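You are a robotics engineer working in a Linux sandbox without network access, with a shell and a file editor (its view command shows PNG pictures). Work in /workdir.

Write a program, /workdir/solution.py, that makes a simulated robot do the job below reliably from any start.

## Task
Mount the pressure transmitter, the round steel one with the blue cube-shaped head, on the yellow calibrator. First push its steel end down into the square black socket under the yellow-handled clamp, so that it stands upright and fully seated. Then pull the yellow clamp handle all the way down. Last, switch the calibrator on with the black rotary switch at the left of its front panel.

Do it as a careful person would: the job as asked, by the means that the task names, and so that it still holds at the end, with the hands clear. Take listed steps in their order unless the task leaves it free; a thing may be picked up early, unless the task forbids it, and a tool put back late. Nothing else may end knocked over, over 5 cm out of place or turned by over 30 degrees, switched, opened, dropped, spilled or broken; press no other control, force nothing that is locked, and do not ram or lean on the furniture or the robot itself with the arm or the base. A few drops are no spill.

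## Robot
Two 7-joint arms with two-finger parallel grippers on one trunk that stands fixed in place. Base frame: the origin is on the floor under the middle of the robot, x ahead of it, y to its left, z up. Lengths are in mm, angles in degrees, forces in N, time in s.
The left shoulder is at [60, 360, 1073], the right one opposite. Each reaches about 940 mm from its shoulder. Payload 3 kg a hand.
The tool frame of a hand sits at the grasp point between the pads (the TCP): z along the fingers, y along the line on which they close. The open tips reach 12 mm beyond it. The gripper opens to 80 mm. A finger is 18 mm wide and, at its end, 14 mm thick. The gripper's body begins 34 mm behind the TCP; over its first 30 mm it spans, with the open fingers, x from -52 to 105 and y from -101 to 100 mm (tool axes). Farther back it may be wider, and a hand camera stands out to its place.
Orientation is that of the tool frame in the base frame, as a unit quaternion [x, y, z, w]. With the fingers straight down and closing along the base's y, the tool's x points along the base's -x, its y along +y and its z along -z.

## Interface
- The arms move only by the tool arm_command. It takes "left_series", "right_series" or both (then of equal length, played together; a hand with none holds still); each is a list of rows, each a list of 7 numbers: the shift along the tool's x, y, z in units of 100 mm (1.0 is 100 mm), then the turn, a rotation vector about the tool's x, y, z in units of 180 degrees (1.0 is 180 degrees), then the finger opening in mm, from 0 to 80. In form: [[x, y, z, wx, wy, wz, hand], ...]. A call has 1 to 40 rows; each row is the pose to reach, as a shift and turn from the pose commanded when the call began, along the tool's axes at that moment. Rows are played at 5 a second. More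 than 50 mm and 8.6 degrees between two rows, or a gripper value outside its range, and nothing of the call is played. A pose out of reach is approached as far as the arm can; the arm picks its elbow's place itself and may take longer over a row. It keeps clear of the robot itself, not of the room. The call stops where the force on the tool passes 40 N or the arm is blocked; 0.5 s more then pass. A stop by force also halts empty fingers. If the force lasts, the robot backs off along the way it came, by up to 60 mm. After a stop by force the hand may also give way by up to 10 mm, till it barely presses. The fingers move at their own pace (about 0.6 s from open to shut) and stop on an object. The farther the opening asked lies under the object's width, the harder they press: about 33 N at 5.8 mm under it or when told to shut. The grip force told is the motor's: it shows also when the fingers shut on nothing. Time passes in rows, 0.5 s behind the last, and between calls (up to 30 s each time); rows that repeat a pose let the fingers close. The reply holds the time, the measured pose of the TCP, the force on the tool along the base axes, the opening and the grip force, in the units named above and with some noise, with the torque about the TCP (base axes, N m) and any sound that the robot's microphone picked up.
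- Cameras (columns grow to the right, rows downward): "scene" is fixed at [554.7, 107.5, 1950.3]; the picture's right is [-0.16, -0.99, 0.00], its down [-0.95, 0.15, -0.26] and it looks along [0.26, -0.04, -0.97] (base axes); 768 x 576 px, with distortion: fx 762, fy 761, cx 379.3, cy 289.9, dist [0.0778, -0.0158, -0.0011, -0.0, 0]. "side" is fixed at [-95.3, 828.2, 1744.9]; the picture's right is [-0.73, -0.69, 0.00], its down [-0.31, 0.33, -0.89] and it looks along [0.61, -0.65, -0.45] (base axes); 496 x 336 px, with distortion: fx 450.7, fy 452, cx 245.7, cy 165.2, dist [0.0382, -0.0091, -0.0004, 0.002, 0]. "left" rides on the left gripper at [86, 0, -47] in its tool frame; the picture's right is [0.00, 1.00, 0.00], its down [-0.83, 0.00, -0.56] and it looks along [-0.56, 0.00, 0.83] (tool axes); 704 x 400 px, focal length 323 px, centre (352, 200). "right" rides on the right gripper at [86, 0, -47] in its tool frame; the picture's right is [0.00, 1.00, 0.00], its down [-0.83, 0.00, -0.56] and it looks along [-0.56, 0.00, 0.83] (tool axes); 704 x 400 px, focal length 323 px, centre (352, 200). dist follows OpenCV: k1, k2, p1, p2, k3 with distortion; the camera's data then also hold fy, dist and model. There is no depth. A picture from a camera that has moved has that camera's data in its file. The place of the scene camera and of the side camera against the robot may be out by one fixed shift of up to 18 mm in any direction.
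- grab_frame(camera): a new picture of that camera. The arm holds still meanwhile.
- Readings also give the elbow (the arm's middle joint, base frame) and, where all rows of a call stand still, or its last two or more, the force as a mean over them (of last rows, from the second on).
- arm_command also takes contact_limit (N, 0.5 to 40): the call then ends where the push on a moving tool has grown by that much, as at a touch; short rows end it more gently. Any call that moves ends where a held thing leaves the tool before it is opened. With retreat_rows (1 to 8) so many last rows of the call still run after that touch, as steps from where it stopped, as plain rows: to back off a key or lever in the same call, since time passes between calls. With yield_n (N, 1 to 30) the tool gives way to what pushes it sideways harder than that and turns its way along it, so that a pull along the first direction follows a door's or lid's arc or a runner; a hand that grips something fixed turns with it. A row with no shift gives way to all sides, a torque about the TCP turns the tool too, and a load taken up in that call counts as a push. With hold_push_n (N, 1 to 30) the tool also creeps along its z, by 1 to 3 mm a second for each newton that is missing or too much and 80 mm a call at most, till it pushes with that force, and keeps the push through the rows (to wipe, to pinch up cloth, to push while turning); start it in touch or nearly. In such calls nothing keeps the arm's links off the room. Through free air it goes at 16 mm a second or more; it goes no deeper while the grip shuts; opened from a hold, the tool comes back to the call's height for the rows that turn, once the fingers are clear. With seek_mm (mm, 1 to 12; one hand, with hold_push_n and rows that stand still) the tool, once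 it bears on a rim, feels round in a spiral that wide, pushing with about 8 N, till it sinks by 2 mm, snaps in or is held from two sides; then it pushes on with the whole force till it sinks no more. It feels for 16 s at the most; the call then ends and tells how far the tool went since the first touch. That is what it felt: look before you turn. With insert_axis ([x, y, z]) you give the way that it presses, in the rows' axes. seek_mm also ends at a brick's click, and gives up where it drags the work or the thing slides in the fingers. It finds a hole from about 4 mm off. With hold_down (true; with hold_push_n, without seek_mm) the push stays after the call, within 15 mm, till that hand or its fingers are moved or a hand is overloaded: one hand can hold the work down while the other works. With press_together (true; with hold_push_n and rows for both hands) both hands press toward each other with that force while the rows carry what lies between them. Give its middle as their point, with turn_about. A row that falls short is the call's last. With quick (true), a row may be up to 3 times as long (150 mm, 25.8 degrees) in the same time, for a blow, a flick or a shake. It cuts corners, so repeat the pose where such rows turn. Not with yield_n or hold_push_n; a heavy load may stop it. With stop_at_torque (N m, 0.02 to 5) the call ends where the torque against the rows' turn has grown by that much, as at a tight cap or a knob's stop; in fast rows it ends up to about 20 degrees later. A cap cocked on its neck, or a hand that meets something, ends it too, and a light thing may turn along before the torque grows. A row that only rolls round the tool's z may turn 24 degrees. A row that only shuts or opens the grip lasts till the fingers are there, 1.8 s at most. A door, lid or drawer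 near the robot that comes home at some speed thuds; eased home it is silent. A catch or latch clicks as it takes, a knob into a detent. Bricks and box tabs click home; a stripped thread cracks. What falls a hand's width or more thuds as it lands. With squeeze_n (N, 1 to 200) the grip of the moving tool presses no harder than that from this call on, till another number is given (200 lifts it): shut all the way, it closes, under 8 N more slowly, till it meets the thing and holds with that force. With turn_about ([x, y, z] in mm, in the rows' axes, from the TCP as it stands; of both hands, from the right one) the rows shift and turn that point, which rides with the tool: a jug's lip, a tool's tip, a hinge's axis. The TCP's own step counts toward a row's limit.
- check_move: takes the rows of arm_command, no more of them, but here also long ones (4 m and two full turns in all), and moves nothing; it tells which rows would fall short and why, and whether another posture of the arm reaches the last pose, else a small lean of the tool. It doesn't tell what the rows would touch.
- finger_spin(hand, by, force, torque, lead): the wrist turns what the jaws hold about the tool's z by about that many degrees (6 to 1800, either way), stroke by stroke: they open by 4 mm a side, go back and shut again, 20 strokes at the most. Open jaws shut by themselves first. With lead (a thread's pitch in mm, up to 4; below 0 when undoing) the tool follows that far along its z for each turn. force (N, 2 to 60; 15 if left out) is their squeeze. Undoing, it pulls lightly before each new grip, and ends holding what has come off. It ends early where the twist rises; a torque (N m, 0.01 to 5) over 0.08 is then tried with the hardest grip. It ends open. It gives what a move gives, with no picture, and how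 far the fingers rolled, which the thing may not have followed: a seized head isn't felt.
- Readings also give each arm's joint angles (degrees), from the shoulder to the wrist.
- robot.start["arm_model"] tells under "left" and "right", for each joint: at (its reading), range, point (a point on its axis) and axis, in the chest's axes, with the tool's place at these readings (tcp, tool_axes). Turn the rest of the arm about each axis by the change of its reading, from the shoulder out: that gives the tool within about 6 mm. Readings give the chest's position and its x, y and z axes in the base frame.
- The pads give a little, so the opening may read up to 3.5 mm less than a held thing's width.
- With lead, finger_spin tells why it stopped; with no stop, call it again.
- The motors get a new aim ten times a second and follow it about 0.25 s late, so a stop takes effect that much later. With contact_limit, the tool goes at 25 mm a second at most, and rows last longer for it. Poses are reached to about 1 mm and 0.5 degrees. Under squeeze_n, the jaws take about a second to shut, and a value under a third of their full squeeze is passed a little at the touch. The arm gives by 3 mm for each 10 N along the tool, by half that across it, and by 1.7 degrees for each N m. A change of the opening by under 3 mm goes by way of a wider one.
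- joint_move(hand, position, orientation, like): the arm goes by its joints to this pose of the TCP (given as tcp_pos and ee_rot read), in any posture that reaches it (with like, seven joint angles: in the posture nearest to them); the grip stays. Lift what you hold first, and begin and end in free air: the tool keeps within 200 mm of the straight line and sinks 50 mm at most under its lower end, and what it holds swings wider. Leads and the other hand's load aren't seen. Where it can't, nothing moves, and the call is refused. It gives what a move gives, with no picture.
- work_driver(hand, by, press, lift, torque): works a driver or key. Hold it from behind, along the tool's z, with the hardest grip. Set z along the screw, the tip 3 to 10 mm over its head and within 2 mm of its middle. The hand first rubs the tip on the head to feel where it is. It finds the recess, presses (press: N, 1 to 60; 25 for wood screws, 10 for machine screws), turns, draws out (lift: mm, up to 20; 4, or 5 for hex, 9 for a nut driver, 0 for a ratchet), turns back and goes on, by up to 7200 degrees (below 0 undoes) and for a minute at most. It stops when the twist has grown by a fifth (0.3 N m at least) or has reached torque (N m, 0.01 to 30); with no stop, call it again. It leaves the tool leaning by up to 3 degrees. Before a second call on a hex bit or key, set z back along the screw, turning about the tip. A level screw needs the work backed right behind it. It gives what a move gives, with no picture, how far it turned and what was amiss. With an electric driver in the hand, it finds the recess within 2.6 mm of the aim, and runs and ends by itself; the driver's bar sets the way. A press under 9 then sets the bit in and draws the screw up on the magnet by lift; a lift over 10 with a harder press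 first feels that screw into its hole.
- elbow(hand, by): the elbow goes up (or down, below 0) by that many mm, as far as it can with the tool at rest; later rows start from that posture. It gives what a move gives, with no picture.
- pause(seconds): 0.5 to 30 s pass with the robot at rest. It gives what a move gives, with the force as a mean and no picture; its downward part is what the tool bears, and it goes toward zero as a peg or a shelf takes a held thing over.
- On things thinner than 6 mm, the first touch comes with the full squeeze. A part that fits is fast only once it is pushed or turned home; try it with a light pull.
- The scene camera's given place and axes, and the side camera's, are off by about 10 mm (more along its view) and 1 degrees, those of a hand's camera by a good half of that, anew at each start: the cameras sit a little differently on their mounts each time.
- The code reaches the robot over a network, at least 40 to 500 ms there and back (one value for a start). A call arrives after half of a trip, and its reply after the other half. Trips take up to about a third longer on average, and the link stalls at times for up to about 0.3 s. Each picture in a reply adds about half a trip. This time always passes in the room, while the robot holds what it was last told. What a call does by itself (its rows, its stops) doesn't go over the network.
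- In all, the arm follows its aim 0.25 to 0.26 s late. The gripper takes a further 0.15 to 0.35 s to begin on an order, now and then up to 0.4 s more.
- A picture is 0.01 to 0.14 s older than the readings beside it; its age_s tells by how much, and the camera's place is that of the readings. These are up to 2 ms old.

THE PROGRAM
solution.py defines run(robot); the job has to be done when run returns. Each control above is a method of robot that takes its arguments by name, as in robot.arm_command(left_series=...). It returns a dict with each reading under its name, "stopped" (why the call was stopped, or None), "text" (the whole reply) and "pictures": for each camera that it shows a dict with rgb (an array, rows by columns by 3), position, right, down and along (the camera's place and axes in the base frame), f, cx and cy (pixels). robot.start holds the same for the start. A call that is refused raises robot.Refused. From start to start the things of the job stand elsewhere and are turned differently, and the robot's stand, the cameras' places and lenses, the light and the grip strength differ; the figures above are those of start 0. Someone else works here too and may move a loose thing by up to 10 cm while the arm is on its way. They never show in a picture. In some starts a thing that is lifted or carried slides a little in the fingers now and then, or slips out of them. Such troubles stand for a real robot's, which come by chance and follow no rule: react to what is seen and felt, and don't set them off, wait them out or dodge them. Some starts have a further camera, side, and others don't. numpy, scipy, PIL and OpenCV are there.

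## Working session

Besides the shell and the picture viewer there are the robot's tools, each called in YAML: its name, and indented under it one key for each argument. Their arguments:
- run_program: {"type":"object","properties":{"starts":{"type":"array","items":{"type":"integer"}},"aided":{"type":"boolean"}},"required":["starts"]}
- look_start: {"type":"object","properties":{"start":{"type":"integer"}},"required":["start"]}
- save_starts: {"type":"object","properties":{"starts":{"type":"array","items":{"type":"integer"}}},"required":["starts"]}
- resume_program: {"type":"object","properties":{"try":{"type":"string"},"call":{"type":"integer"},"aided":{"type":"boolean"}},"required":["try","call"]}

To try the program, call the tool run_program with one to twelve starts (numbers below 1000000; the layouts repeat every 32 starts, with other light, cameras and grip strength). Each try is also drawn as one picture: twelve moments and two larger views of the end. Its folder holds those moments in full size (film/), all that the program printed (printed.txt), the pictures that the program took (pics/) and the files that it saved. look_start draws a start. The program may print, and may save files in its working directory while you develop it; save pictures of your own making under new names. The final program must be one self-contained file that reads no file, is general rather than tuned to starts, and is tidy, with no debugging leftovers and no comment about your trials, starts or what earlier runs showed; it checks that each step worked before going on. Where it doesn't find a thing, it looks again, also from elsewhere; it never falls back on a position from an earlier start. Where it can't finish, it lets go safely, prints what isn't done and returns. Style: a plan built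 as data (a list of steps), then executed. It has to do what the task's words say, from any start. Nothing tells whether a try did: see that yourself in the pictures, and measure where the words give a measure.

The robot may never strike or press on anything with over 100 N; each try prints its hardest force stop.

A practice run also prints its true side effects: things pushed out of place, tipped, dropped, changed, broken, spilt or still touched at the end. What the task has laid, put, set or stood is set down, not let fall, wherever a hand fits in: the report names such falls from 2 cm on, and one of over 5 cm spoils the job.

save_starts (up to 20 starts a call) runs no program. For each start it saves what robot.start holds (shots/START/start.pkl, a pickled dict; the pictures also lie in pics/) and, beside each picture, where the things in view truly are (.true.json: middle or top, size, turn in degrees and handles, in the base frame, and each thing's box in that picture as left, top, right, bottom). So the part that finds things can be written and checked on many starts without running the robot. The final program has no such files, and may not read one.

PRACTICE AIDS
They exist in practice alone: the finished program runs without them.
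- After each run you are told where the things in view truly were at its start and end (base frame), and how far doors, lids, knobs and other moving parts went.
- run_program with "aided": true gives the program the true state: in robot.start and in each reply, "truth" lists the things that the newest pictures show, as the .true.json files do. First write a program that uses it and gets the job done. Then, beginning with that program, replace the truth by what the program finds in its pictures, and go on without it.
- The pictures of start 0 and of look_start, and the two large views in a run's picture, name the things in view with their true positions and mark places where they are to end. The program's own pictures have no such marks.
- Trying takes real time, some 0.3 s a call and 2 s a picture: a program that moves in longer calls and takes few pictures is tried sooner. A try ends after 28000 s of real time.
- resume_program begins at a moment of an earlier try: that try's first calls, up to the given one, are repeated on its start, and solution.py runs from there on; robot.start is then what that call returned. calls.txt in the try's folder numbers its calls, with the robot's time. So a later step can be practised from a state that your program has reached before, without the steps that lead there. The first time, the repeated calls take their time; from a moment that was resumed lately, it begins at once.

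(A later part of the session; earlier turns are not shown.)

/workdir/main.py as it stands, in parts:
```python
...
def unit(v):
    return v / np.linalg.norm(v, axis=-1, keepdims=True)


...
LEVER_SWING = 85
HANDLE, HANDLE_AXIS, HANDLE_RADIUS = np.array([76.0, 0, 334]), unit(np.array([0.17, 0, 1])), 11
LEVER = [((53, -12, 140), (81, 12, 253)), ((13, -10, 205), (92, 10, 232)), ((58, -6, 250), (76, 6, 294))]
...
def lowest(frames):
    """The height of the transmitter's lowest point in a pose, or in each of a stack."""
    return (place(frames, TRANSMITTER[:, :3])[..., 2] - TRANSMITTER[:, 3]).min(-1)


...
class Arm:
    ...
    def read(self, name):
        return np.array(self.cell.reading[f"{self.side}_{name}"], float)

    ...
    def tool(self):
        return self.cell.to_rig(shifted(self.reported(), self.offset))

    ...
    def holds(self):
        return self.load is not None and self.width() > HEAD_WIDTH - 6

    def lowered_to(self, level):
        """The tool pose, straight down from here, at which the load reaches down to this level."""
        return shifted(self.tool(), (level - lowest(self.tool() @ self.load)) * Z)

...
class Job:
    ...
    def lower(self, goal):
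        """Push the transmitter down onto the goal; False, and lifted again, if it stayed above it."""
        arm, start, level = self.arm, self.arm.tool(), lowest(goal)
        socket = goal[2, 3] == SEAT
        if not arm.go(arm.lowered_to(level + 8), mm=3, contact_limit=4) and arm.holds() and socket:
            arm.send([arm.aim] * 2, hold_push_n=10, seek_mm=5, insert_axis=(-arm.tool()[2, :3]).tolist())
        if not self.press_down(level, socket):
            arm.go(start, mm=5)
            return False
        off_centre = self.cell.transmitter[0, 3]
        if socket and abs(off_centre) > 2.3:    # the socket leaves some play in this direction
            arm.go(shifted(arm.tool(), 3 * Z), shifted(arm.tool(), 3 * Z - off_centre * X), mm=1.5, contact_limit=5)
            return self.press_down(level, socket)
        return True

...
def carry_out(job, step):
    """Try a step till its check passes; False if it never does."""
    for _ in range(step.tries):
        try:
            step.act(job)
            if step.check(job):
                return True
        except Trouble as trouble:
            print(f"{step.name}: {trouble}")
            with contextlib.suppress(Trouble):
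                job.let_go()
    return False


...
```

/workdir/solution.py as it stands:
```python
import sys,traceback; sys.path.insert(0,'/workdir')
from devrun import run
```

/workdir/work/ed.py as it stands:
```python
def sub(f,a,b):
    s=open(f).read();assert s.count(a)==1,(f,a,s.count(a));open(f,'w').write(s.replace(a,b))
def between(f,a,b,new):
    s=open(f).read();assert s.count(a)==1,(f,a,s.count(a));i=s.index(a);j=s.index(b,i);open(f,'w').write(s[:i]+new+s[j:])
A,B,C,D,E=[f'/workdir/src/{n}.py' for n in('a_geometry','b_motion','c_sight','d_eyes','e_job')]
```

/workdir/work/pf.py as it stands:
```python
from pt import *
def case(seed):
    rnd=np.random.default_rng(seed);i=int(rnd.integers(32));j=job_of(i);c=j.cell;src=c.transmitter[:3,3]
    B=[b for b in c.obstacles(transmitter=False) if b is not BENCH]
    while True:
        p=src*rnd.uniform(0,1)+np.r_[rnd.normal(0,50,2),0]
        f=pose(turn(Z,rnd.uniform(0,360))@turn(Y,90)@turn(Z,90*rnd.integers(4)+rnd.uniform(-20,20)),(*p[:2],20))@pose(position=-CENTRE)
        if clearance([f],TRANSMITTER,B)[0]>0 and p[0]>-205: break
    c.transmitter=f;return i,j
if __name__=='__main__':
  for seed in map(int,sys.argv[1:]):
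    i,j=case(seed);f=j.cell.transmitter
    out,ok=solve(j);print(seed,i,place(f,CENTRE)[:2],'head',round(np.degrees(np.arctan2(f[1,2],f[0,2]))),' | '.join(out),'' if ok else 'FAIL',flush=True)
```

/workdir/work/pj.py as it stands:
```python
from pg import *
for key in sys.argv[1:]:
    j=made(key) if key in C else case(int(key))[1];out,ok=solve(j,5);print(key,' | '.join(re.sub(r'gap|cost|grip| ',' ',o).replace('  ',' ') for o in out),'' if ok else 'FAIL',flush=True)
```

```bash
cd /workdir && PYTHONPATH=work python - <<'EOF'
from ed import *
sub(E,'''        if not arm.go(arm.lowered_to(level + 8), mm=3, contact_limit=4) and arm.holds() and socket:
''','''        arm.go(arm.lowered_to(level + 8), mm=3, contact_limit=4)
        if socket and arm.holds() and lowest(arm.tool() @ arm.load) > RIM - 6:
''')
EOF
python -c "import build"; grep -h -E 'pull_clamp t' runs/021_start779017/printed.txt | cut -c1-420; echo; for d in runs/02[13]_*; do grep -h -E 'pull_clamp t' $d/printed.txt | sed -n 2,3p | sed -E 's/ q \[[^]]*\]//; s/ +/ /g' | cut -c1-170; done; python - <<'EOF'
import numpy as np
print(np.__version__, np.unique(np.zeros((0,4,4)),axis=0,return_index=True,return_inverse=True))
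EOF
cat work/moved.py; cat work/pg.py
```

```text
l send2<pull_clamp t 88.9 p [ 74.8  -0.6 329. ] F [ 0.2  0.1 -0.2] M [0.03, 0.0, -0.0] w 63.9 0.1 q [-4 22  6 91 99 26 79] []
l send2<pull_clamp t 97.4 p [-103.    -1.1  192.2] F [ 0.8 -2.5  2.3] M [0.04, 0.02, 0.02] w 28.3 1.7 q [  2  14   7 118 122  40 -31] []
l send2<pull_clamp t 100.0 p [-104.2   -0.8  183.7] F [ 0.1 -0.8 -1. ] M [0.01, 0.01, -0.03] w 28.2 0.1 q [  2  15   7 118 121  40 -33] ['stops so far: 1, the hardest at 40 N', 'stopped in row 10 (left hand): the force on the tool passed its limit at 40 N (the readings are from after the stop); the commanded pose is now the measured one']
l send2<pull_clamp t 104.0 p [-104.5   86.4  207.1] F [-0.3 -0.   0.1] M [-0.01, -0.01, 0.0] w 64.0 0.1 q [ -2   2   4 132 116  46 -31] ['stops so far: 1, the hardest at 40 N']
l send2<pull_clamp t 109.9 p [-103.1    0.2  187.9] F [-0.6  0.1 -0.3] M [-0.01, 0.0, -0.02] w 64.0 0.1 q [  2  15   7 119 123  41 -34] ['stops so far: 1, the hardest at 40 N']
l send2<pull_clamp t 118.3 p [-103.     0.1  187.8] F [0.1 0.4 0.2] M [0.01, 0.01, -0.01] w 27.8 0.2 q [  2  15   7 119 123  41 -34] ['stops so far: 1, the hardest at 40 N']
l send2<pull_clamp t 124.8 p [-105.3   -0.6  170. ] F [ 1.3 -0.4  2.9] M [-0.01, 0.02, -0.02] w 28.5 1.5 q [  3  16   6 119 123  42 -42] ['heard: click', 'stops so far: 1, the hardest at 40 N', "stopped in row 29 (left hand): the force on the tool changed by as much as was asked; the commanded pose now lies on the row's line, as far along as the tool got"]
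l send2<pull_clamp t 128.8 p [-107.6   87.3  191.8] F [-0.4  0.   0. ] M [-0.01, -0.01, -0.02] w 64.6 0.2 q [ -1   4   4 133 117  47 -40] ['stops so far: 1, the hardest at 40 N']

r send2<pull_clamp t 101.9 p [-101.9 -1.5 191. ] F [-0. 0.2 2.5] M [0.04, 0.03, 0.02] w 28.2 0.4 []
r send2<pull_clamp t 108.0 p [-104.6 -0.3 170.2] F [ 1.1 -0.6 2.5] M [0.02, 0.03, 0.02] w 28.4 1.6 ['heard: click', "stopped in row 27 (right hand): the force on the tool
l send2<pull_clamp t 98.0 p [-102.1 0.2 192.1] F [2.2 1. 2. ] M [0.01, 0.07, -0.01] w 28.3 1.3 []
l send2<pull_clamp t 104.1 p [-104.8 0.1 169.3] F [0.2 0.4 2.5] M [-0.02, -0.01, -0.02] w 28.2 1.4 ['heard: click', "stopped in row 27 (left hand): the force on the tool 
r send2<pull_clamp t 113.7 p [-101.5 -0.2 191.5] F [0.1 1. 2.3] M [0.02, 0.02, -0.02] w 28.3 1.3 []
r send2<pull_clamp t 120.2 p [-104.9 -0.1 169.5] F [ 0.5 -0.9 2.1] M [0.03, 0.07, 0.06] w 28.5 1.0 ['heard: click', "stopped in row 28 (right hand): the force on the tool
l send2<pull_clamp t 83.2 p [-101.6 0.3 191.8] F [-0.1 -0. -0.4] M [-0.01, -0.01, 0.01] w 27.7 0.0 []
l send2<pull_clamp t 89.8 p [-104.8 -0.2 169.1] F [ 1.2 -1.5 2.3] M [-0.01, 0.04, -0.05] w 28.4 1.1 ['heard: click', "stopped in row 30 (left hand): the force on the tool
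r send2<pull_clamp t 134.2 p [-102.2 0.1 192.5] F [2.7 1. 2.5] M [-0.06, 0.0, 0.01] w 28.1 1.3 []
r send2<pull_clamp t 140.3 p [-105. 0.3 171. ] F [ 0.4 -0. 1.2] M [0.01, -0.01, 0.0] w 27.9 0.7 ['heard: click', "stopped in row 26 (right hand): the force on the tool ch
l send2<pull_clamp t 97.4 p [-103. -1.1 192.2] F [ 0.8 -2.5 2.3] M [0.04, 0.02, 0.02] w 28.3 1.7 []
l send2<pull_clamp t 100.0 p [-104.2 -0.8 183.7] F [ 0.1 -0.8 -1. ] M [0.01, 0.01, -0.03] w 28.2 0.1 ['stops so far: 1, the hardest at 40 N', 'stopped in row 10 (left han
r send2<pull_clamp t 117.0 p [-102.2 -0.2 192.3] F [ 0.1 -0.2 2.4] M [-0.01, 0.05, -0.01] w 28.1 0.6 []
r send2<pull_clamp t 123.4 p [-104.6 -0.3 169.6] F [1.3 0.4 2.7] M [-0.01, 0.03, -0.0] w 28.4 1.5 ['heard: click', "stopped in row 28 (right hand): the force on the tool 
r send2<pull_clamp t 106.7 p [-102.3 1. 191.4] F [1.7 1.7 0.9] M [-0.01, -0.05, 0.0] w 28.0 1.1 []
r send2<pull_clamp t 113.1 p [-104.5 0.5 169.9] F [0.8 0.3 2.4] M [-0.02, 0.04, -0.01] w 28.1 1.5 ['heard: click', "stopped in row 28 (right hand): the force on the tool 
r send2<pull_clamp t 105.3 p [-101.8 0. 191.7] F [ 0.1 -0.3 1.2] M [-0.03, 0.01, -0.01] w 28.2 0.5 []
r send2<pull_clamp t 111.8 p [-105.3 2.1 168.2] F [1.7 3.2 2.2] M [-0.04, 0.03, -0.01] w 28.9 1.9 ['heard: click', "stopped in row 30 (right hand): the force on the tool 
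r send2<pull_clamp t 154.5 p [-102.1 0.2 192.4] F [0.3 0.3 2.2] M [0.03, 0.04, -0.05] w 28.4 0.8 []
r send2<pull_clamp t 161.1 p [-105.5 0.2 169.4] F [0.4 1.3 2.2] M [-0.02, -0.01, -0.0] w 28.4 1.2 ['heard: click', "stopped in row 30 (right hand): the force on the tool 
r send2<pull_clamp t 125.0 p [-102.2 0.7 192.6] F [ 0.5 -0.5 3.5] M [-0.01, -0.01, 0.04] w 28.5 1.0 []
r send2<pull_clamp t 131.5 p [-104.9 -1.5 169.1] F [ 0.9 -0.9 2.5] M [0.02, -0.0, 0.0] w 28.1 1.1 ['heard: click', "stopped in row 28 (right hand): the force on the tool 
l send2<pull_clamp t 103.0 p [-103.1 -0.1 192.5] F [ 0.4 -2. 1. ] M [0.01, 0.04, -0.01] w 28.1 1.6 []
l send2<pull_clamp t 109.5 p [-104.9 -0.4 169.7] F [ 0.8 -0.1 3.2] M [0.03, 0.03, 0.0] w 28.2 1.0 ['heard: click', "stopped in row 29 (left hand): the force on the tool c
l send2<pull_clamp t 168.5 p [-101.9 0.4 192.6] F [-0.9 -0.9 2.3] M [0.04, -0.0, -0.02] w 28.4 1.2 []
l send2<pull_clamp t 175.0 p [-104.6 -0.9 170.3] F [ 1.8 -1.5 3.2] M [0.04, 0.04, 0.02] w 28.8 2.1 ['heard: click', "stopped in row 28 (left hand): the force on the tool 
l send2<pull_clamp t 83.8 p [-103.2 -1.1 191.9] F [ 0.6 -1.9 2.9] M [0.02, 0.01, 0.01] w 28.6 1.4 []
l send2<pull_clamp t 90.4 p [-104.8 -0.1 170. ] F [ 0.4 -0.1 2.5] M [-0.02, -0.01, -0.03] w 28.5 0.9 ['heard: click', "stopped in row 30 (left hand): the force on the too
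l send2<pull_clamp t 231.4 p [-102.9 -0.1 193.1] F [ 0.8 -0.7 2. ] M [-0.0, 0.03, -0.01] w 28.7 1.2 []
l send2<pull_clamp t 238.0 p [-105. 0. 169.5] F [ 1.8 -1.7 2.7] M [0.02, 0.09, -0.01] w 28.7 1.2 ['heard: click', "stopped in row 30 (left hand): the force on the tool ch
l send2<pull_clamp t 101.8 p [-103.6 0.2 192.1] F [0.9 1.1 1.9] M [0.01, -0.06, 0.0] w 28.2 1.5 []
l send2<pull_clamp t 108.3 p [-104.8 -1.2 170.2] F [ 1.3 -1.1 0.8] M [-0.04, 0.05, 0.03] w 28.3 1.4 ['heard: click', "stopped in row 29 (left hand): the force on the tool
2.3.5 (array([], shape=(0, 4, 4), dtype=float64), array([], dtype=int64), array([], dtype=int64))
from data import *
for name,n,L,F in logs(sys.argv[1]):
    seen={};out=[]
    for k,e in enumerate(L):
        if 'truth' not in e[3]: continue
        for t in things(e[3]):
            if t['name'] in('data logger','meter register','pressure transmitter'):
                c=place(np.linalg.inv(F),t['centre']);old=seen.setdefault(t['name'],[])
                if t['name']=='pressure transmitter':
                    if old and np.linalg.norm(c-old[-1])>5 and not any(x[0] in('check_load',) for x in L[:k+1]): out.append(f'T {old[-1]}->{c} at {k} {e[0]}')
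                    old.append(c)
                elif c[2]<200 and not any(np.linalg.norm(c-o)<4 for o in old): old.append(c)
    print(name,*out,{k[:5]:[o[:2].round().astype(int).tolist() for o in v] for k,v in seen.items() if k[0]!='p'})
from pf import *
def logged(run,st,K):
    name,n,L,F=next(logs(run,st));V=[]
    for k,en,v,e in steps(L[:K+1]): V.append(v)
    e.find_things(V[-5:]);j=job_of(n%32);j.cell.transmitter=e.cell.transmitter;j.cell.rig=e.cell.rig
    return j
import os
if not os.path.exists('work/cases.pkl'):
    C={}
    for key in(('017','104',17),('017','113',17),('017','118',20),('017','116',26),('016','104',11)):
        j=logged(*key);C[f'{key[0]}:{key[1]}']=(int(key[1])%32,j.cell.transmitter)
    for s in(0,1,9,25,18): i,j=case(s);C[f'seed{s}']=(i,j.cell.transmitter)
    pickle.dump(C,open('work/cases.pkl','wb'))
C=pickle.load(open('work/cases.pkl','rb'))
def made(key):
    i,f=C[key];j=job_of(i);j.cell.transmitter=f;return j
if __name__=='__main__':
  G=np.r_[lattice((0,),range(0,360,15),[p for p in range(-150,151,15) if abs(p)>=45],(10,30,48),(4,10)),lattice((0,-15,15,-30,30),FACES,range(-120,121,15),(78,84,90),(0,6,12))]
  for key in C:
    j=made(key);c=j.cell;f=c.transmitter;B=c.obstacles(transmitter=False)
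    print('##',key,C[key][0],place(f,CENTRE),'axis',(f[:3,2]*100).round(),'x',(f[:3,0]*100).round())
    tools=np.array([f@pose(turn(Z,t))@grip_on(*g) for t,*g in G])
    for op in(60,50):
        H=hand(op,slimmer=3)
        gap=np.min([clearance(tools@pose(position=-d*Z),H,B) for d in(0,25,50,75)],0);ok=gap>1
        for a in c.arms:
            r=ok.copy();r[ok]=a.reaches(tools[ok]);idx=np.where(r)[0];idx=idx[np.argsort(-gap[idx])]
            print('  op',op,a.side,'free',ok.sum(),(gap>6).sum(),'reach',r.sum(),(r&(gap>6)).sum(),[(G[k].astype(int).tolist(),round(float(gap[k]))) for k in idx[:3]])
```

```bash
cd /workdir && cat work/pf.py | head -40; (OMP_NUM_THREADS=1 timeout 540 python work/pj.py $(seq 100 119) > work/pj1.txt 2>&1 & OMP_NUM_THREADS=1 timeout 540 python work/pj.py $(seq 120 139) > work/pj2.txt 2>&1; wait); cat work/pj1.txt work/pj2.txt | cut -c1-260
```

```text
from pt import *
def case(seed):
    rnd=np.random.default_rng(seed);i=int(rnd.integers(32));j=job_of(i);c=j.cell;src=c.transmitter[:3,3]
    B=[b for b in c.obstacles(transmitter=False) if b is not BENCH]
    while True:
        p=src*rnd.uniform(0,1)+np.r_[rnd.normal(0,50,2),0]
        f=pose(turn(Z,rnd.uniform(0,360))@turn(Y,90)@turn(Z,90*rnd.integers(4)+rnd.uniform(-20,20)),(*p[:2],20))@pose(position=-CENTRE)
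        if clearance([f],TRANSMITTER,B)[0]>0 and p[0]>-205: break
    c.transmitter=f;return i,j
if __name__=='__main__':
  for seed in map(int,sys.argv[1:]):
    i,j=case(seed);f=j.cell.transmitter
    out,ok=solve(j);print(seed,i,place(f,CENTRE)[:2],'head',round(np.degrees(np.arctan2(f[1,2],f[0,2]))),' | '.join(out),'' if ok else 'FAIL',flush=True)
100 r sc -5  6  34  p90 h28 -> [-150. 150.  20.] t90 6s | r sc 21  15  17  p48 h87 -> SEAT 3s 
101 l sc 16  12  18  p42 h91 -> SEAT 3s 
102 l sc 3  11  31  p105 h81 -> [-150. 150.  20.] t90 7s | l sc 18  17  21  p75 h84 -> SEAT 4s 
103 r sc 10  10  20  p42 h91 -> [-150. 150.  48.] t0 10s | l sc 35  17  3  p55 h84 -> SEAT 7s 
104 l sc 13  11  19  p42 h91 -> SEAT 5s 
105 r sc 8  9  24  p75 h83 -> SEAT 17s 
106 l sc 19  17  20  p55 h89 -> SEAT 3s 
107 l sc 20  13  16  p48 h87 -> SEAT 5s 
108 l sc 5  8  25  p60 h88 -> SEAT 4s 
109 l sc -14  6  38  p90 h12 -> [-150. 150.  20.] t90 4s | l sc 18  15  19  p55 h87 -> SEAT 2s 
110 l sc 6  10  26  p42 h88 -> [-150. 100.  48.] t0 9s | l sc 24  14  6  p48 h84 -> SEAT 2s 
111 l sc 11  11  22  p90 h82 -> SEAT 2s 
112 r sc -1  14  37  p120 h25 -> [-150. 150.  20.] t90 5s | l sc 16  10  13  p75 h83 -> SEAT 3s 
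113 l sc 18  14  18  p48 h90 -> SEAT 2s 
114 l sc 3  8  27  p90 h82 -> SEAT 17s 
115 r sc 10  15  28  p90 h82 -> [-150. 150.  20.] t90 5s | r sc 27  15  11  p48 h87 -> SEAT 2s 
116 l sc 2  9  18  p55 h89 -> SEAT 6s 
117 l sc 15  6  14  p42 h85 -> SEAT 3s 
118 r sc -4  6  32  p90 h44 -> [-150. 150.  20.] t90 4s | r sc 21  15  17  p48 h87 -> SEAT 2s 
119 r sc 5  11  29  p90 h82 -> SEAT 7s 
120 l sc 9  11  24  p62 h88 -> SEAT 14s 
121 r sc 12  10  19  p90 h82 -> SEAT 3s 
122 r sc 0  11  34  p105 h42 -> [-150. 150.  20.] t90 7s | r sc 18  16  20  p62 h86 -> SEAT 3s 
123 l sc 14  7  16  p62 h88 -> SEAT 2s 
124 l sc 8  13  26  p42 h88 -> [-150. 100.  48.] t0 12s | l sc 28  14  3  p48 h84 -> SEAT 3s 
125 l sc 2  8  28  p90 h82 -> SEAT 16s 
126 l sc 12  10  17  p75 h85 -> SEAT 2s 
127 r sc -5  6  34  p105 h42 -> [-150. 150.  20.] t90 7s | l sc 10  10  19  p75 h83 -> SEAT 11s 
128 l sc 2  11  31  p60 h47 -> [-150. 100.  48.] t0 7s | l sc 30  16  4  p55 h84 -> SEAT 2s 
129 l sc 4  17  34  p60 h88 -> SEAT 10s 
130 l sc 14  6  14  p42 h85 -> SEAT 3s 
131 l sc -9  7  37  p135 h40 -> [-150.  50.  20.] t90 3s | l sc 18  10  14  p42 h85 -> SEAT 3s 
132 r sc 18  10  15  p75 h83 -> SEAT 1s 
133 NO WAY 3s FAIL
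134 r sc 21  16  17  p48 h90 -> SEAT 3s 
135 l sc 21  10  11  p42 h85 -> SEAT 3s 
136 r sc -5  6  34  p90 h44 -> [-150. 150.  20.] t90 4s | r sc 18  12  17  p55 h84 -> SEAT 3s 
137 l sc 12  13  22  p48 h87 -> SEAT 3s 
138 r sc -2  7  31  p75 h46 -> [-150. 150.  48.] t0 4s | r sc 35  17  4  p55 h84 -> SEAT 2s 
139 l sc -6  6  35  p90 h28 -> [-150. 150.  20.] t90 4s | l sc 11  13  25  p75 h83 -> SEAT 2s 
```

```bash
cd /workdir && awk 'length>120{print FILENAME": "FNR": "length}' src/*.py; python -m pyflakes main.py 2>&1 | head; cat > work/unused.py <<'EOF'
import ast,re,collections
src=open('/workdir/main.py').read();tree=ast.parse(src)
words=collections.Counter(re.findall(r'[A-Za-z_]\w*',src))
names=set()
for n in ast.walk(tree):
    if isinstance(n,(ast.FunctionDef,ast.ClassDef)): names.add(n.name)
    if isinstance(n,ast.Name) and isinstance(n.ctx,ast.Store): names.add(n.id)
    if isinstance(n,ast.Attribute) and isinstance(n.ctx,ast.Store): names.add(n.attr)
    if isinstance(n,ast.alias): names.add(n.asname or n.name)
print('once:',sorted(n for n in names if words[n]<2))
for f in ast.walk(tree):
    if isinstance(f,ast.FunctionDef):
        stored={n.id for n in ast.walk(f) if isinstance(n,ast.Name) and isinstance(n.ctx,ast.Store)}|{a.arg for a in f.args.args}
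        loaded={n.id for n in ast.walk(f) if isinstance(n,ast.Name) and isinstance(n.ctx,ast.Load)}
        u=stored-loaded-{'_','self'}
        if u: print(f.name,u)
EOF
python work/unused.py; grep -n -i -E 'start [0-9]|trial|debug|truth|earlier|practice' main.py
```

```text
python3.13: No module named pyflakes
once: ['HANDLE_RADIUS', 'run']
1348:        trials = lattice(range(-45, 46, 5), range(-2, 3), range(-2, 3))
1349:        frames = np.array([pose(turn(X, angle), (SWITCH_FACE, SWITCH[1] + y, SWITCH[2] + z)) for angle, y, z in trials])
1351:        return trials[np.argmax(scores), 0] if scores.max() > 0.2 else None
```

```bash
cd /workdir && PYTHONPATH=work python - <<'EOF'
from ed import *
sub(A,'HANDLE, HANDLE_AXIS, HANDLE_RADIUS = np.array([76.0, 0, 334]), unit(np.array([0.17, 0, 1])), 11','HANDLE, HANDLE_AXIS = np.array([76.0, 0, 334]), unit(np.array([0.17, 0, 1]))')
s=open(D).read().replace('trials','marks');open(D,'w').write(s)
sub(E,'        except Trouble as trouble:\n','        except (Trouble, np.linalg.LinAlgError) as trouble:\n')
EOF
python -c "import build" && python work/unused.py && cp solution.py devsolution.py && cp main.py solution.py && python -c "import solution; print(len(open('solution.py').read().splitlines()))"; python - <<'EOF'
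import numpy as np
r=np.random.default_rng(77)
lay=r.permutation(32)
print([int(32*r.integers(10000,31000)+l) for l in lay]);print(lay)
lay=r.permutation(32)
print([int(32*r.integers(10000,31000)+l) for l in lay]);print(lay)
EOF
```

```text
once: ['run']
1706
[628027, 548081, 493997, 557346, 543165, 580854, 748576, 397948, 688850, 444670, 689701, 827273, 548654, 370968, 967846, 583905, 627943, 321911, 990192, 630211, 809066, 378340, 569900, 342984, 783679, 865711, 545621, 458611, 355668, 865131, 950266, 500345]
[27 17 13  2 29 22  0 28 18 30  5  9 14 24  6  1  7 23 16  3 10  4 12  8
 31 15 21 19 20 11 26 25]
[415418, 656888, 869495, 724898, 420896, 848017, 755780, 918196, 899574, 973229, 494250, 663596, 825308, 739858, 398749, 782760, 344814, 941670, 774323, 568647, 610105, 989995, 959184, 678627, 948897, 351525, 828763, 870175, 845737, 464446, 779599, 422389]
[26 24 23  2  0 17  4 20 22 13 10 12 28 18 29  8 14  6 19  7 25 11 16  3
  1  5 27 31  9 30 15 21]
```

run_program:
  starts: [628027,548081,493997,557346,543165,580854,748576,397948,688850,444670,689701,827273]
  aided: false

```text
start 628027: the program ran to its end; ended at 190 s after 109 calls; force stops 0; side effects: none; picture: runs/025_start628027/film.png
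truly, at the start (base frame, mm): pressure transmitter middle [773.0, -392.0, 898.0], turned -154.0 degrees; transmitter port top [750.0, -220.0, 862.0], turned -90.0 degrees; transmitter clamp middle [820.0, -220.0, 1100.0], turned to 85.0 degrees (shut 0.0, open 85.0); loop calibrator power switch middle [879.0, -145.0, 895.0], turned to -0.0 degrees (shut 0.0, open 70.0)
truly, at the end (base frame, mm): pressure transmitter middle [751.0, -220.0, 910.0], turned -164.0 degrees; transmitter port top [750.0, -220.0, 862.0], turned -90.0 degrees; transmitter clamp middle [723.0, -220.0, 1011.0], turned to 0.0 degrees (shut 0.0, open 85.0); loop calibrator power switch middle [879.0, -145.0, 895.0], turned to 70.0 degrees (shut 0.0, open 70.0)
truly, parts that move: transmitter clamp turns from 0 (shut) to 85 (open) degrees: 85 at the start, -0 to 85 on the way, 0 at the end; loop calibrator power switch turns from 0 (shut) to 70 (open) degrees: -0 at the start, -0 to 70 on the way, 70 at the end; transmitter clamp head slides from 0 (shut) to 9 (open) mm: -0 at the start, -0 to 4.2 on the way, 4.2 at the end; loop pressure dial turns from 0 (shut) to 180 (open) degrees: -0 at the start, -0 to -0 on the way, -0 at the end; logger read button slides from 0 (shut) to 4 (open) mm: -0 at the start, -0 to -0 on the way, -0 at the end; register clamp head slides from 0 (shut) to 9 (open) mm: -0 at the start, -0 to -0 on the way, -0 at the end; register clamp turns from 0 (shut) to 85 (open) degrees: 85 at the start, 85 to 85 on the way, 85 at the end; register run button slides from 0 (shut) to 4 (open) mm: -0 at the start, -0 to -0 on the way, -0 at the end
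Done: the transmitter is seated and clamped, and the calibrator is on.

start 548081: the program ran to its end; ended at 156 s after 104 calls; force stops 0; side effects: none; picture: runs/025_start548081/film.png
truly, at the start (base frame, mm): pressure transmitter middle [840.0, 49.0, 898.0], turned -127.0 degrees; transmitter port top [898.0, 92.0, 862.0], turned -45.0 degrees; transmitter clamp middle [947.0, 141.0, 1100.0], turned to 85.0 degrees (shut 0.0, open 85.0); loop calibrator power switch middle [936.0, 236.0, 895.0], turned to -0.0 degrees (shut 0.0, open 70.0); coil test contact head middle [548.0, 562.0, 1062.0], slid to -0.0 (shut 0.0, open 9.0); register clamp middle [714.0, 389.0, 1050.0], turned to 85.0 degrees (shut 0.0, open 85.0); coil test contact middle [572.0, 586.0, 1082.0], turned to 85.0 degrees (shut 0.0, open 85.0); register clamp head middle [688.0, 363.0, 1020.0], slid to -0.0 (shut 0.0, open 9.0)
truly, at the end (base frame, mm): pressure transmitter middle [898.0, 91.0, 910.0], turned -151.0 degrees; transmitter port top [898.0, 92.0, 862.0], turned -45.0 degrees; transmitter clamp middle [879.0, 73.0, 1011.0], turned to -0.0 degrees (shut 0.0, open 85.0); loop calibrator power switch middle [936.0, 236.0, 895.0], turned to 70.0 degrees (shut 0.0, open 70.0); coil test contact head middle [548.0, 562.0, 1062.0], slid to -0.0 (shut 0.0, open 9.0); coil test contact middle [572.0, 586.0, 1082.0], turned to 85.0 degrees (shut 0.0, open 85.0)
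truly, parts that move: transmitter clamp turns from 0 (shut) to 85 (open) degrees: 85 at the start, 0 to 85 on the way, -0 at the end; loop calibrator power switch turns from 0 (shut) to 70 (open) degrees: -0 at the start, -0 to 70 on the way, 70 at the end; coil test contact head slides from 0 (shut) to 9 (open) mm: -0 at the start, -0 to -0 on the way, -0 at the end; register clamp turns from 0 (shut) to 85 (open) degrees: 85 at the start, 85 to 85 on the way, 85 at the end; coil test contact turns from 0 (shut) to 85 (open) degrees: 85 at the start, 85 to 85 on the way, 85 at the end; register clamp head slides from 0 (shut) to 9 (open) mm: -0 at the start, -0 to -0 on the way, -0 at the end; transmitter clamp head slides from 0 (shut) to 9 (open) mm: -0 at the start, -0 to 4.2 on the way, 4.2 at the end; register drive spindle slides from -1 (shut) to 17 (open) mm: 0 at the start, 0 to 0 on the way, 0 at the end
Done: the transmitter is seated and clamped, and the calibrator is on.

start 493997: the program ran to its end; ended at 231 s after 132 calls; force stops 0; side effects: none; picture: runs/025_start493997/film.png
truly, at the start (base frame, mm): pressure transmitter middle [773.0, -324.0, 898.0], turned 132.0 degrees; transmitter port top [700.0, -170.0, 862.0], turned -90.0 degrees; transmitter clamp middle [770.0, -170.0, 1100.0], turned to 85.0 degrees (shut 0.0, open 85.0); loop calibrator power switch middle [829.0, -95.0, 895.0], turned to -0.0 degrees (shut 0.0, open 70.0); register clamp head middle [743.0, 170.0, 1020.0], slid to -0.0 (shut 0.0, open 9.0); register clamp middle [780.0, 170.0, 1050.0], turned to 85.0 degrees (shut 0.0, open 85.0)
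truly, at the end (base frame, mm): pressure transmitter middle [699.0, -170.0, 910.0], turned 90.0 degrees; transmitter port top [700.0, -170.0, 862.0], turned -90.0 degrees; transmitter clamp middle [673.0, -170.0, 1011.0], turned to 0.0 degrees (shut 0.0, open 85.0); loop calibrator power switch middle [829.0, -95.0, 895.0], turned to 70.0 degrees (shut 0.0, open 70.0)
truly, parts that move: transmitter clamp turns from 0 (shut) to 85 (open) degrees: 85 at the start, -0 to 85 on the way, 0 at the end; loop calibrator power switch turns from 0 (shut) to 70 (open) degrees: -0 at the start, -0 to 70 on the way, 70 at the end; register clamp head slides from 0 (shut) to 9 (open) mm: -0 at the start, -0 to -0 on the way, -0 at the end; register clamp turns from 0 (shut) to 85 (open) degrees: 85 at the start, 85 to 85 on the way, 85 at the end; transmitter clamp head slides from 0 (shut) to 9 (open) mm: -0 at the start, -0 to 4 on the way, 4 at the end; loop pressure dial turns from 0 (shut) to 180 (open) degrees: -0 at the start, -0 to -0 on the way, -0 at the end; logger read button slides from 0 (shut) to 4 (open) mm: -0 at the start, -0 to -0 on the way, -0 at the end; register run button slides from 0 (shut) to 4 (open) mm: -0 at the start, -0 to -0 on the way, -0 at the end
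Done: the transmitter is seated and clamped, and the calibrator is on.

start 557346: the program ran to its end; ended at 162 s after 105 calls; force stops 0; side effects: none; picture: runs/025_start557346/film.png
truly, at the start (base frame, mm): pressure transmitter middle [674.0, 177.0, 898.0], turned -147.0 degrees; transmitter port top [757.0, 233.0, 862.0], turned -45.0 degrees; transmitter clamp middle [806.0, 283.0, 1100.0], turned to 85.0 degrees (shut 0.0, open 85.0); loop calibrator power switch middle [795.0, 377.0, 895.0], turned to -0.0 degrees (shut 0.0, open 70.0); register clamp middle [573.0, 530.0, 1050.0], turned to 85.0 degrees (shut 0.0, open 85.0); register clamp head middle [547.0, 504.0, 1020.0], slid to -0.0 (shut 0.0, open 9.0); coil test contact middle [430.0, 727.0, 1082.0], turned to 85.0 degrees (shut 0.0, open 85.0); coil test contact head middle [406.0, 703.0, 1062.0], slid to -0.0 (shut 0.0, open 9.0); transmitter clamp head middle [782.0, 259.0, 1070.0], slid to -0.0 (shut 0.0, open 9.0); register drive spindle middle [567.0, 482.0, 884.0], slid to 0.0 (shut -1.0, open 17.0); register test rig power switch middle [561.0, 611.0, 895.0], turned to -0.0 degrees (shut 0.0, open 70.0)
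truly, at the end (base frame, mm): pressure transmitter middle [758.0, 233.0, 910.0], turned -135.0 degrees; transmitter port top [757.0, 233.0, 862.0], turned -45.0 degrees; transmitter clamp middle [738.0, 214.0, 1011.0], turned to 0.0 degrees (shut 0.0, open 85.0); loop calibrator power switch middle [795.0, 377.0, 895.0], turned to 70.0 degrees (shut 0.0, open 70.0); register clamp middle [573.0, 530.0, 1050.0], turned to 85.0 degrees (shut 0.0, open 85.0); register clamp head middle [547.0, 504.0, 1020.0], slid to -0.0 (shut 0.0, open 9.0)
truly, parts that move: transmitter clamp turns from 0 (shut) to 85 (open) degrees: 85 at the start, -0 to 85 on the way, 0 at the end; loop calibrator power switch turns from 0 (shut) to 70 (open) degrees: -0 at the start, -0 to 70 on the way, 70 at the end; register clamp turns from 0 (shut) to 85 (open) degrees: 85 at the start, 85 to 85 on the way, 85 at the end; register clamp head slides from 0 (shut) to 9 (open) mm: -0 at the start, -0 to -0 on the way, -0 at the end; coil test contact turns from 0 (shut) to 85 (open) degrees: 85 at the start, 85 to 85 on the way, 85 at the end; coil test contact head slides from 0 (shut) to 9 (open) mm: -0 at the start, -0 to -0 on the way, -0 at the end; transmitter clamp head slides from 0 (shut) to 9 (open) mm: -0 at the start, -0 to 4 on the way, 4 at the end; register drive spindle slides from -1 (shut) to 17 (open) mm: 0 at the start, 0 to 0 on the way, 0 at the end
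Done: the transmitter is seated and clamped, and the calibrator is on.

start 543165: the program ran to its end; ended at 180 s after 116 calls; force stops 0; side effects: none; picture: runs/025_start543165/film.png
truly, at the start (base frame, mm): pressure transmitter middle [680.0, -238.0, 898.0], turned 39.0 degrees; transmitter port top [750.0, -120.0, 862.0], turned -90.0 degrees; transmitter clamp middle [820.0, -120.0, 1100.0], turned to 85.0 degrees (shut 0.0, open 85.0); loop calibrator power switch middle [879.0, -45.0, 895.0], turned to -0.0 degrees (shut 0.0, open 70.0); register clamp head middle [793.0, 220.0, 1020.0], slid to -0.0 (shut 0.0, open 9.0)
truly, at the end (base frame, mm): pressure transmitter middle [750.0, -121.0, 910.0], turned 90.0 degrees; transmitter port top [750.0, -120.0, 862.0], turned -90.0 degrees; transmitter clamp middle [723.0, -120.0, 1011.0], turned to 0.0 degrees (shut 0.0, open 85.0); loop calibrator power switch middle [879.0, -45.0, 895.0], turned to 70.0 degrees (shut 0.0, open 70.0)
truly, parts that move: transmitter clamp turns from 0 (shut) to 85 (open) degrees: 85 at the start, -0 to 85 on the way, 0 at the end; loop calibrator power switch turns from 0 (shut) to 70 (open) degrees: -0 at the start, -0 to 70 on the way, 70 at the end; register clamp head slides from 0 (shut) to 9 (open) mm: -0 at the start, -0 to -0 on the way, -0 at the end; transmitter clamp head slides from 0 (shut) to 9 (open) mm: -0 at the start, -0 to 4 on the way, 4 at the end; loop pressure dial turns from 0 (shut) to 180 (open) degrees: -0 at the start, -0 to -0 on the way, -0 at the end; logger read button slides from 0 (shut) to 4 (open) mm: -0 at the start, -0 to -0 on the way, -0 at the end; register clamp turns from 0 (shut) to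 85 (open) degrees: 85 at the start, 85 to 85 on the way, 85 at the end; register run button slides from 0 (shut) to 4 (open) mm: -0 at the start, -0 to -0 on the way, -0 at the end
Done: the transmitter is seated and clamped, and the calibrator is on.

start 580854: the program ran to its end; ended at 380 s after 180 calls; force stops 0; side effects: none; picture: runs/025_start580854/film.png
truly, at the start (base frame, mm): pressure transmitter middle [438.0, 455.0, 898.0], turned 21.0 degrees; transmitter port top [721.0, 269.0, 862.0], turned -45.0 degrees; transmitter clamp middle [771.0, 318.0, 1100.0], turned to 85.0 degrees (shut 0.0, open 85.0); loop calibrator power switch middle [759.0, 413.0, 895.0], turned to -0.0 degrees (shut 0.0, open 70.0); register clamp middle [537.0, 566.0, 1050.0], turned to 85.0 degrees (shut 0.0, open 85.0); register clamp head middle [511.0, 539.0, 1020.0], slid to -0.0 (shut 0.0, open 9.0); coil test contact head middle [371.0, 738.0, 1062.0], slid to -0.0 (shut 0.0, open 9.0); coil test contact middle [395.0, 763.0, 1082.0], turned to 85.0 degrees (shut 0.0, open 85.0)
truly, at the end (base frame, mm): pressure transmitter middle [494.0, 357.0, 870.0], turned 20.0 degrees; transmitter port top [721.0, 269.0, 862.0], turned -45.0 degrees; transmitter clamp middle [771.0, 318.0, 1100.0], turned to 85.0 degrees (shut 0.0, open 85.0); loop calibrator power switch middle [759.0, 413.0, 895.0], turned to -0.0 degrees (shut 0.0, open 70.0); register clamp middle [537.0, 566.0, 1050.0], turned to 85.0 degrees (shut 0.0, open 85.0); register clamp head middle [511.0, 539.0, 1020.0], slid to -0.0 (shut 0.0, open 9.0); coil test contact head middle [371.0, 738.0, 1062.0], slid to -0.0 (shut 0.0, open 9.0); coil test contact middle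 [395.0, 763.0, 1082.0], turned to 85.0 degrees (shut 0.0, open 85.0)
truly, parts that move: transmitter clamp turns from 0 (shut) to 85 (open) degrees: 85 at the start, 85 to 85 on the way, 85 at the end; loop calibrator power switch turns from 0 (shut) to 70 (open) degrees: -0 at the start, -0 to -0 on the way, -0 at the end; register clamp turns from 0 (shut) to 85 (open) degrees: 85 at the start, 85 to 85 on the way, 85 at the end; register clamp head slides from 0 (shut) to 9 (open) mm: -0 at the start, -0 to -0 on the way, -0 at the end; coil test contact head slides from 0 (shut) to 9 (open) mm: -0 at the start, -0 to -0 on the way, -0 at the end; coil test contact turns from 0 (shut) to 85 (open) degrees: 85 at the start, 85 to 85 on the way, 85 at the end; transmitter clamp head slides from 0 (shut) to 9 (open) mm: -0 at the start, -0 to -0 on the way, -0 at the end; loop pressure dial turns from 0 (shut) to 180 (open) degrees: -0 at the start, -0 to -0 on the way, -0 at the end
seat the transmitter in the socket: the transmitter has slipped out of the fingers
seat the transmitter in the socket: no hand has a way with the transmitter
seat the transmitter in the socket: no hand has a way with the transmitter
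seat the transmitter in the socket: no hand has a way with the transmitter
seat the transmitter in the socket: no hand has a way with the transmitter
seat the transmitter in the socket: no hand has a way with the transmitter
seat the transmitter in the socket: no hand has a way with the transmitter
seat the transmitter in the socket: no hand has a way with the transmitter
seat the transmitter in the socket: no hand has a way with the transmitter
seat the transmitter in the socket: no hand has a way with the transmitter
seat the transmitter in the socket: no hand has a way with the transmitter
seat the transmitter in the socket: no hand has a way with the transmitter
seat the transmitter in the socket: no hand has a way with the transmitter
seat the transmitter in the socket: no hand has a way with the transmitter
Not done: seat the transmitter in the socket; pull the clamp handle down; switch the calibrator on; see that everything holds; take the hands away

start 748576: the program ran to its end; ended at 191 s after 102 calls; force stops 0; side effects: none; picture: runs/025_start748576/film.png
truly, at the start (base frame, mm): pressure transmitter middle [811.0, 103.0, 898.0], turned -108.0 degrees; transmitter port top [898.0, 92.0, 862.0], turned -45.0 degrees; transmitter clamp middle [947.0, 141.0, 1100.0], turned to 85.0 degrees (shut 0.0, open 85.0); loop calibrator power switch middle [936.0, 236.0, 895.0], turned to -0.0 degrees (shut 0.0, open 70.0); register clamp middle [714.0, 389.0, 1050.0], turned to 85.0 degrees (shut 0.0, open 85.0); register clamp head middle [688.0, 363.0, 1020.0], slid to -0.0 (shut 0.0, open 9.0); coil test contact head middle [548.0, 562.0, 1062.0], slid to -0.0 (shut 0.0, open 9.0); coil test contact middle [572.0, 586.0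, 1082.0], turned to 85.0 degrees (shut 0.0, open 85.0)
truly, at the end (base frame, mm): pressure transmitter middle [899.0, 91.0, 910.0], turned -149.0 degrees; transmitter port top [898.0, 92.0, 862.0], turned -45.0 degrees; transmitter clamp middle [879.0, 73.0, 1011.0], turned to -0.0 degrees (shut 0.0, open 85.0); loop calibrator power switch middle [936.0, 236.0, 895.0], turned to 70.0 degrees (shut 0.0, open 70.0); coil test contact head middle [548.0, 562.0, 1062.0], slid to -0.0 (shut 0.0, open 9.0); coil test contact middle [572.0, 586.0, 1082.0], turned to 85.0 degrees (shut 0.0, open 85.0)
truly, parts that move: transmitter clamp turns from 0 (shut) to 85 (open) degrees: 85 at the start, -0 to 85 on the way, -0 at the end; loop calibrator power switch turns from 0 (shut) to 70 (open) degrees: -0 at the start, -0 to 70 on the way, 70 at the end; register clamp turns from 0 (shut) to 85 (open) degrees: 85 at the start, 85 to 85 on the way, 85 at the end; register clamp head slides from 0 (shut) to 9 (open) mm: -0 at the start, -0 to -0 on the way, -0 at the end; coil test contact head slides from 0 (shut) to 9 (open) mm: -0 at the start, -0 to -0 on the way, -0 at the end; coil test contact turns from 0 (shut) to 85 (open) degrees: 85 at the start, 85 to 85 on the way, 85 at the end; transmitter clamp head slides from 0 (shut) to 9 (open) mm: -0 at the start, -0 to 4 on the way, 4 at the end; register drive spindle slides from -1 (shut) to 17 (open) mm: 0 at the start, 0 to 0 on the way, 0 at the end
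Done: the transmitter is seated and clamped, and the calibrator is on.

start 397948: the program ran to its end; ended at 175 s after 95 calls; force stops 0; side effects: none; picture: runs/025_start397948/film.png
truly, at the start (base frame, mm): pressure transmitter middle [399.0, 571.0, 898.0], turned -109.0 degrees; transmitter port top [370.0, 700.0, 862.0], turned 0.0 degrees; transmitter clamp middle [370.0, 770.0, 1100.0], turned to 85.0 degrees (shut 0.0, open 85.0); loop calibrator power switch middle [295.0, 829.0, 895.0], turned to -0.0 degrees (shut 0.0, open 70.0)
truly, at the end (base frame, mm): pressure transmitter middle [371.0, 701.0, 910.0], turned -180.0 degrees; transmitter port top [370.0, 700.0, 862.0], turned 0.0 degrees; transmitter clamp middle [370.0, 673.0, 1011.0], turned to 0.0 degrees (shut 0.0, open 85.0); loop calibrator power switch middle [295.0, 829.0, 895.0], turned to 70.0 degrees (shut 0.0, open 70.0)
truly, parts that move: transmitter clamp turns from 0 (shut) to 85 (open) degrees: 85 at the start, -0 to 85 on the way, 0 at the end; loop calibrator power switch turns from 0 (shut) to 70 (open) degrees: -0 at the start, -0 to 70 on the way, 70 at the end; transmitter clamp head slides from 0 (shut) to 9 (open) mm: -0 at the start, -0 to 4 on the way, 4 at the end; register clamp head slides from 0 (shut) to 9 (open) mm: -0 at the start, -0 to -0 on the way, -0 at the end; register clamp turns from 0 (shut) to 85 (open) degrees: 85 at the start, 85 to 85 on the way, 85 at the end; loop pressure dial turns from 0 (shut) to 180 (open) degrees: -0 at the start, -0 to -0 on the way, -0 at the end; register drive spindle slides from -1 (shut) to 17 (open) mm: 0 at the start, 0 to 0 on the way, 0 at the end; register run button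 slides from 0 (shut) to 4 (open) mm: -0 at the start, -0 to -0 on the way, -0 at the end
Done: the transmitter is seated and clamped, and the calibrator is on.

start 688850: the program ran to its end; ended at 187 s after 100 calls; force stops 0; side effects: none; picture: runs/025_start688850/film.png
truly, at the start (base frame, mm): pressure transmitter middle [617.0, 91.0, 898.0], turned -155.0 degrees; transmitter port top [757.0, 233.0, 862.0], turned -45.0 degrees; transmitter clamp middle [806.0, 283.0, 1100.0], turned to 85.0 degrees (shut 0.0, open 85.0); loop calibrator power switch middle [795.0, 377.0, 895.0], turned to -0.0 degrees (shut 0.0, open 70.0)
truly, at the end (base frame, mm): pressure transmitter middle [758.0, 234.0, 910.0], turned -45.0 degrees; transmitter port top [757.0, 233.0, 862.0], turned -45.0 degrees; transmitter clamp middle [738.0, 214.0, 1011.0], turned to 0.0 degrees (shut 0.0, open 85.0); loop calibrator power switch middle [795.0, 377.0, 895.0], turned to 70.0 degrees (shut 0.0, open 70.0); register clamp middle [573.0, 530.0, 1050.0], turned to 85.0 degrees (shut 0.0, open 85.0); register clamp head middle [547.0, 504.0, 1020.0], slid to -0.0 (shut 0.0, open 9.0); coil test contact middle [430.0, 727.0, 1082.0], turned to 85.0 degrees (shut 0.0, open 85.0)
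truly, parts that move: transmitter clamp turns from 0 (shut) to 85 (open) degrees: 85 at the start, -0 to 85 on the way, 0 at the end; loop calibrator power switch turns from 0 (shut) to 70 (open) degrees: -0 at the start, -0 to 70 on the way, 70 at the end; transmitter clamp head slides from 0 (shut) to 9 (open) mm: -0 at the start, -0 to 4 on the way, 4 at the end; register clamp turns from 0 (shut) to 85 (open) degrees: 85 at the start, 85 to 85 on the way, 85 at the end; register clamp head slides from 0 (shut) to 9 (open) mm: -0 at the start, -0 to -0 on the way, -0 at the end; loop pressure dial turns from 0 (shut) to 180 (open) degrees: -0 at the start, -0 to -0 on the way, -0 at the end; register drive spindle slides from -1 (shut) to 17 (open) mm: 0 at the start, 0 to 0 on the way, 0 at the end; register run button slides from 0 (shut) to 4 (open) mm: -0 at the start, -0 to -0 on the way, -0 at the end
Done: the transmitter is seated and clamped, and the calibrator is on.

start 444670: the program ran to its end; ended at 180 s after 94 calls; force stops 0; side effects: none; picture: runs/025_start444670/film.png
truly, at the start (base frame, mm): pressure transmitter middle [712.0, 1.0, 898.0], turned -135.0 degrees; transmitter port top [757.0, 233.0, 862.0], turned -45.0 degrees; transmitter clamp middle [806.0, 283.0, 1100.0], turned to 85.0 degrees (shut 0.0, open 85.0); loop calibrator power switch middle [795.0, 377.0, 895.0], turned to -0.0 degrees (shut 0.0, open 70.0); register clamp middle [573.0, 530.0, 1050.0], turned to 85.0 degrees (shut 0.0, open 85.0); register clamp head middle [547.0, 504.0, 1020.0], slid to -0.0 (shut 0.0, open 9.0)
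truly, at the end (base frame, mm): pressure transmitter middle [757.0, 234.0, 910.0], turned -45.0 degrees; transmitter port top [757.0, 233.0, 862.0], turned -45.0 degrees; transmitter clamp middle [738.0, 214.0, 1013.0], turned to 0.9 degrees (shut 0.0, open 85.0); loop calibrator power switch middle [795.0, 377.0, 895.0], turned to 70.0 degrees (shut 0.0, open 70.0); register clamp middle [573.0, 530.0, 1050.0], turned to 85.0 degrees (shut 0.0, open 85.0); register clamp head middle [547.0, 504.0, 1020.0], slid to -0.0 (shut 0.0, open 9.0)
truly, parts that move: transmitter clamp turns from 0 (shut) to 85 (open) degrees: 85 at the start, 0.9 to 85 on the way, 0.9 at the end; loop calibrator power switch turns from 0 (shut) to 70 (open) degrees: -0 at the start, -0 to 70 on the way, 70 at the end; register clamp turns from 0 (shut) to 85 (open) degrees: 85 at the start, 85 to 85 on the way, 85 at the end; register clamp head slides from 0 (shut) to 9 (open) mm: -0 at the start, -0 to -0 on the way, -0 at the end; transmitter clamp head slides from 0 (shut) to 9 (open) mm: -0 at the start, -0 to 3.1 on the way, 3.1 at the end; loop pressure dial turns from 0 (shut) to 180 (open) degrees: -0 at the start, -0 to -0 on the way, -0 at the end; register run button slides from 0 (shut) to 4 (open) mm: -0 at the start, -0 to -0 on the way, -0 at the end; register drive spindle slides from -1 (shut) to 17 (open) mm: 0 at the start, 0 to 0 on the way, 0 at the end
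Done: the transmitter is seated and clamped, and the calibrator is on.

start 689701: the program ran to its end; ended at 223 s after 111 calls; force stops 0; side effects: none; picture: runs/025_start689701/film.png
truly, at the start (base frame, mm): pressure transmitter middle [766.0, 8.0, 898.0], turned -77.0 degrees; transmitter port top [800.0, -70.0, 862.0], turned -90.0 degrees; transmitter clamp middle [870.0, -70.0, 1100.0], turned to 85.0 degrees (shut 0.0, open 85.0); loop calibrator power switch middle [929.0, 5.0, 895.0], turned to -0.0 degrees (shut 0.0, open 70.0)
truly, at the end (base frame, mm): pressure transmitter middle [800.0, -71.0, 910.0], turned -88.0 degrees; transmitter port top [800.0, -70.0, 862.0], turned -90.0 degrees; transmitter clamp middle [773.0, -70.0, 1011.0], turned to 0.0 degrees (shut 0.0, open 85.0); loop calibrator power switch middle [929.0, 5.0, 895.0], turned to 70.0 degrees (shut 0.0, open 70.0); climate chamber power switch middle [569.0, -690.0, 1400.0], turned to -0.0 degrees (shut 0.0, open 70.0)
truly, parts that move: transmitter clamp turns from 0 (shut) to 85 (open) degrees: 85 at the start, -0 to 85 on the way, 0 at the end; loop calibrator power switch turns from 0 (shut) to 70 (open) degrees: -0 at the start, -0 to 70 on the way, 70 at the end; transmitter clamp head slides from 0 (shut) to 9 (open) mm: -0 at the start, -0 to 4.1 on the way, 4 at the end; loop pressure dial turns from 0 (shut) to 180 (open) degrees: -0 at the start, -0 to -0 on the way, -0 at the end; logger read button slides from 0 (shut) to 4 (open) mm: -0 at the start, -0 to -0 on the way, -0 at the end; register clamp head slides from 0 (shut) to 9 (open) mm: -0 at the start, -0 to -0 on the way, -0 at the end; register clamp turns from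 0 (shut) to 85 (open) degrees: 85 at the start, 85 to 85 on the way, 85 at the end; register run button slides from 0 (shut) to 4 (open) mm: -0 at the start, -0 to -0 on the way, -0 at the end
Done: the transmitter is seated and clamped, and the calibrator is on.

start 827273: the program ran to its end; ended at 169 s after 104 calls; force stops 0; side effects: none; picture: runs/025_start827273/film.png
truly, at the start (base frame, mm): pressure transmitter middle [645.0, 134.0, 898.0], turned 10.0 degrees; transmitter port top [792.0, 269.0, 862.0], turned -45.0 degrees; transmitter clamp middle [841.0, 318.0, 1100.0], turned to 85.0 degrees (shut 0.0, open 85.0); loop calibrator power switch middle [830.0, 413.0, 895.0], turned to -0.0 degrees (shut 0.0, open 70.0); register clamp head middle [582.0, 539.0, 1020.0], slid to -0.0 (shut 0.0, open 9.0); register clamp middle [608.0, 566.0, 1050.0], turned to 85.0 degrees (shut 0.0, open 85.0)
truly, at the end (base frame, mm): pressure transmitter middle [792.0, 269.0, 910.0], turned -45.0 degrees; transmitter port top [792.0, 269.0, 862.0], turned -45.0 degrees; transmitter clamp middle [773.0, 249.0, 1011.0], turned to 0.0 degrees (shut 0.0, open 85.0); loop calibrator power switch middle [830.0, 413.0, 895.0], turned to 70.0 degrees (shut 0.0, open 70.0); register clamp middle [608.0, 566.0, 1050.0], turned to 85.0 degrees (shut 0.0, open 85.0); register clamp head middle [582.0, 539.0, 1020.0], slid to -0.0 (shut 0.0, open 9.0)
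truly, parts that move: transmitter clamp turns from 0 (shut) to 85 (open) degrees: 85 at the start, -0 to 85 on the way, 0 at the end; loop calibrator power switch turns from 0 (shut) to 70 (open) degrees: -0 at the start, -0 to 70 on the way, 70 at the end; register clamp head slides from 0 (shut) to 9 (open) mm: -0 at the start, -0 to -0 on the way, -0 at the end; register clamp turns from 0 (shut) to 85 (open) degrees: 85 at the start, 85 to 85 on the way, 85 at the end; transmitter clamp head slides from 0 (shut) to 9 (open) mm: -0 at the start, -0 to 4.1 on the way, 4 at the end; loop pressure dial turns from 0 (shut) to 180 (open) degrees: -0 at the start, -0 to -0 on the way, -0 at the end; register run button slides from 0 (shut) to 4 (open) mm: -0 at the start, -0 to -0 on the way, -0 at the end; register drive spindle slides from -1 (shut) to 17 (open) mm: 0 at the start, 0 to 0 on the way, 0 at the end
Done: the transmitter is seated and clamped, and the calibrator is on.
```

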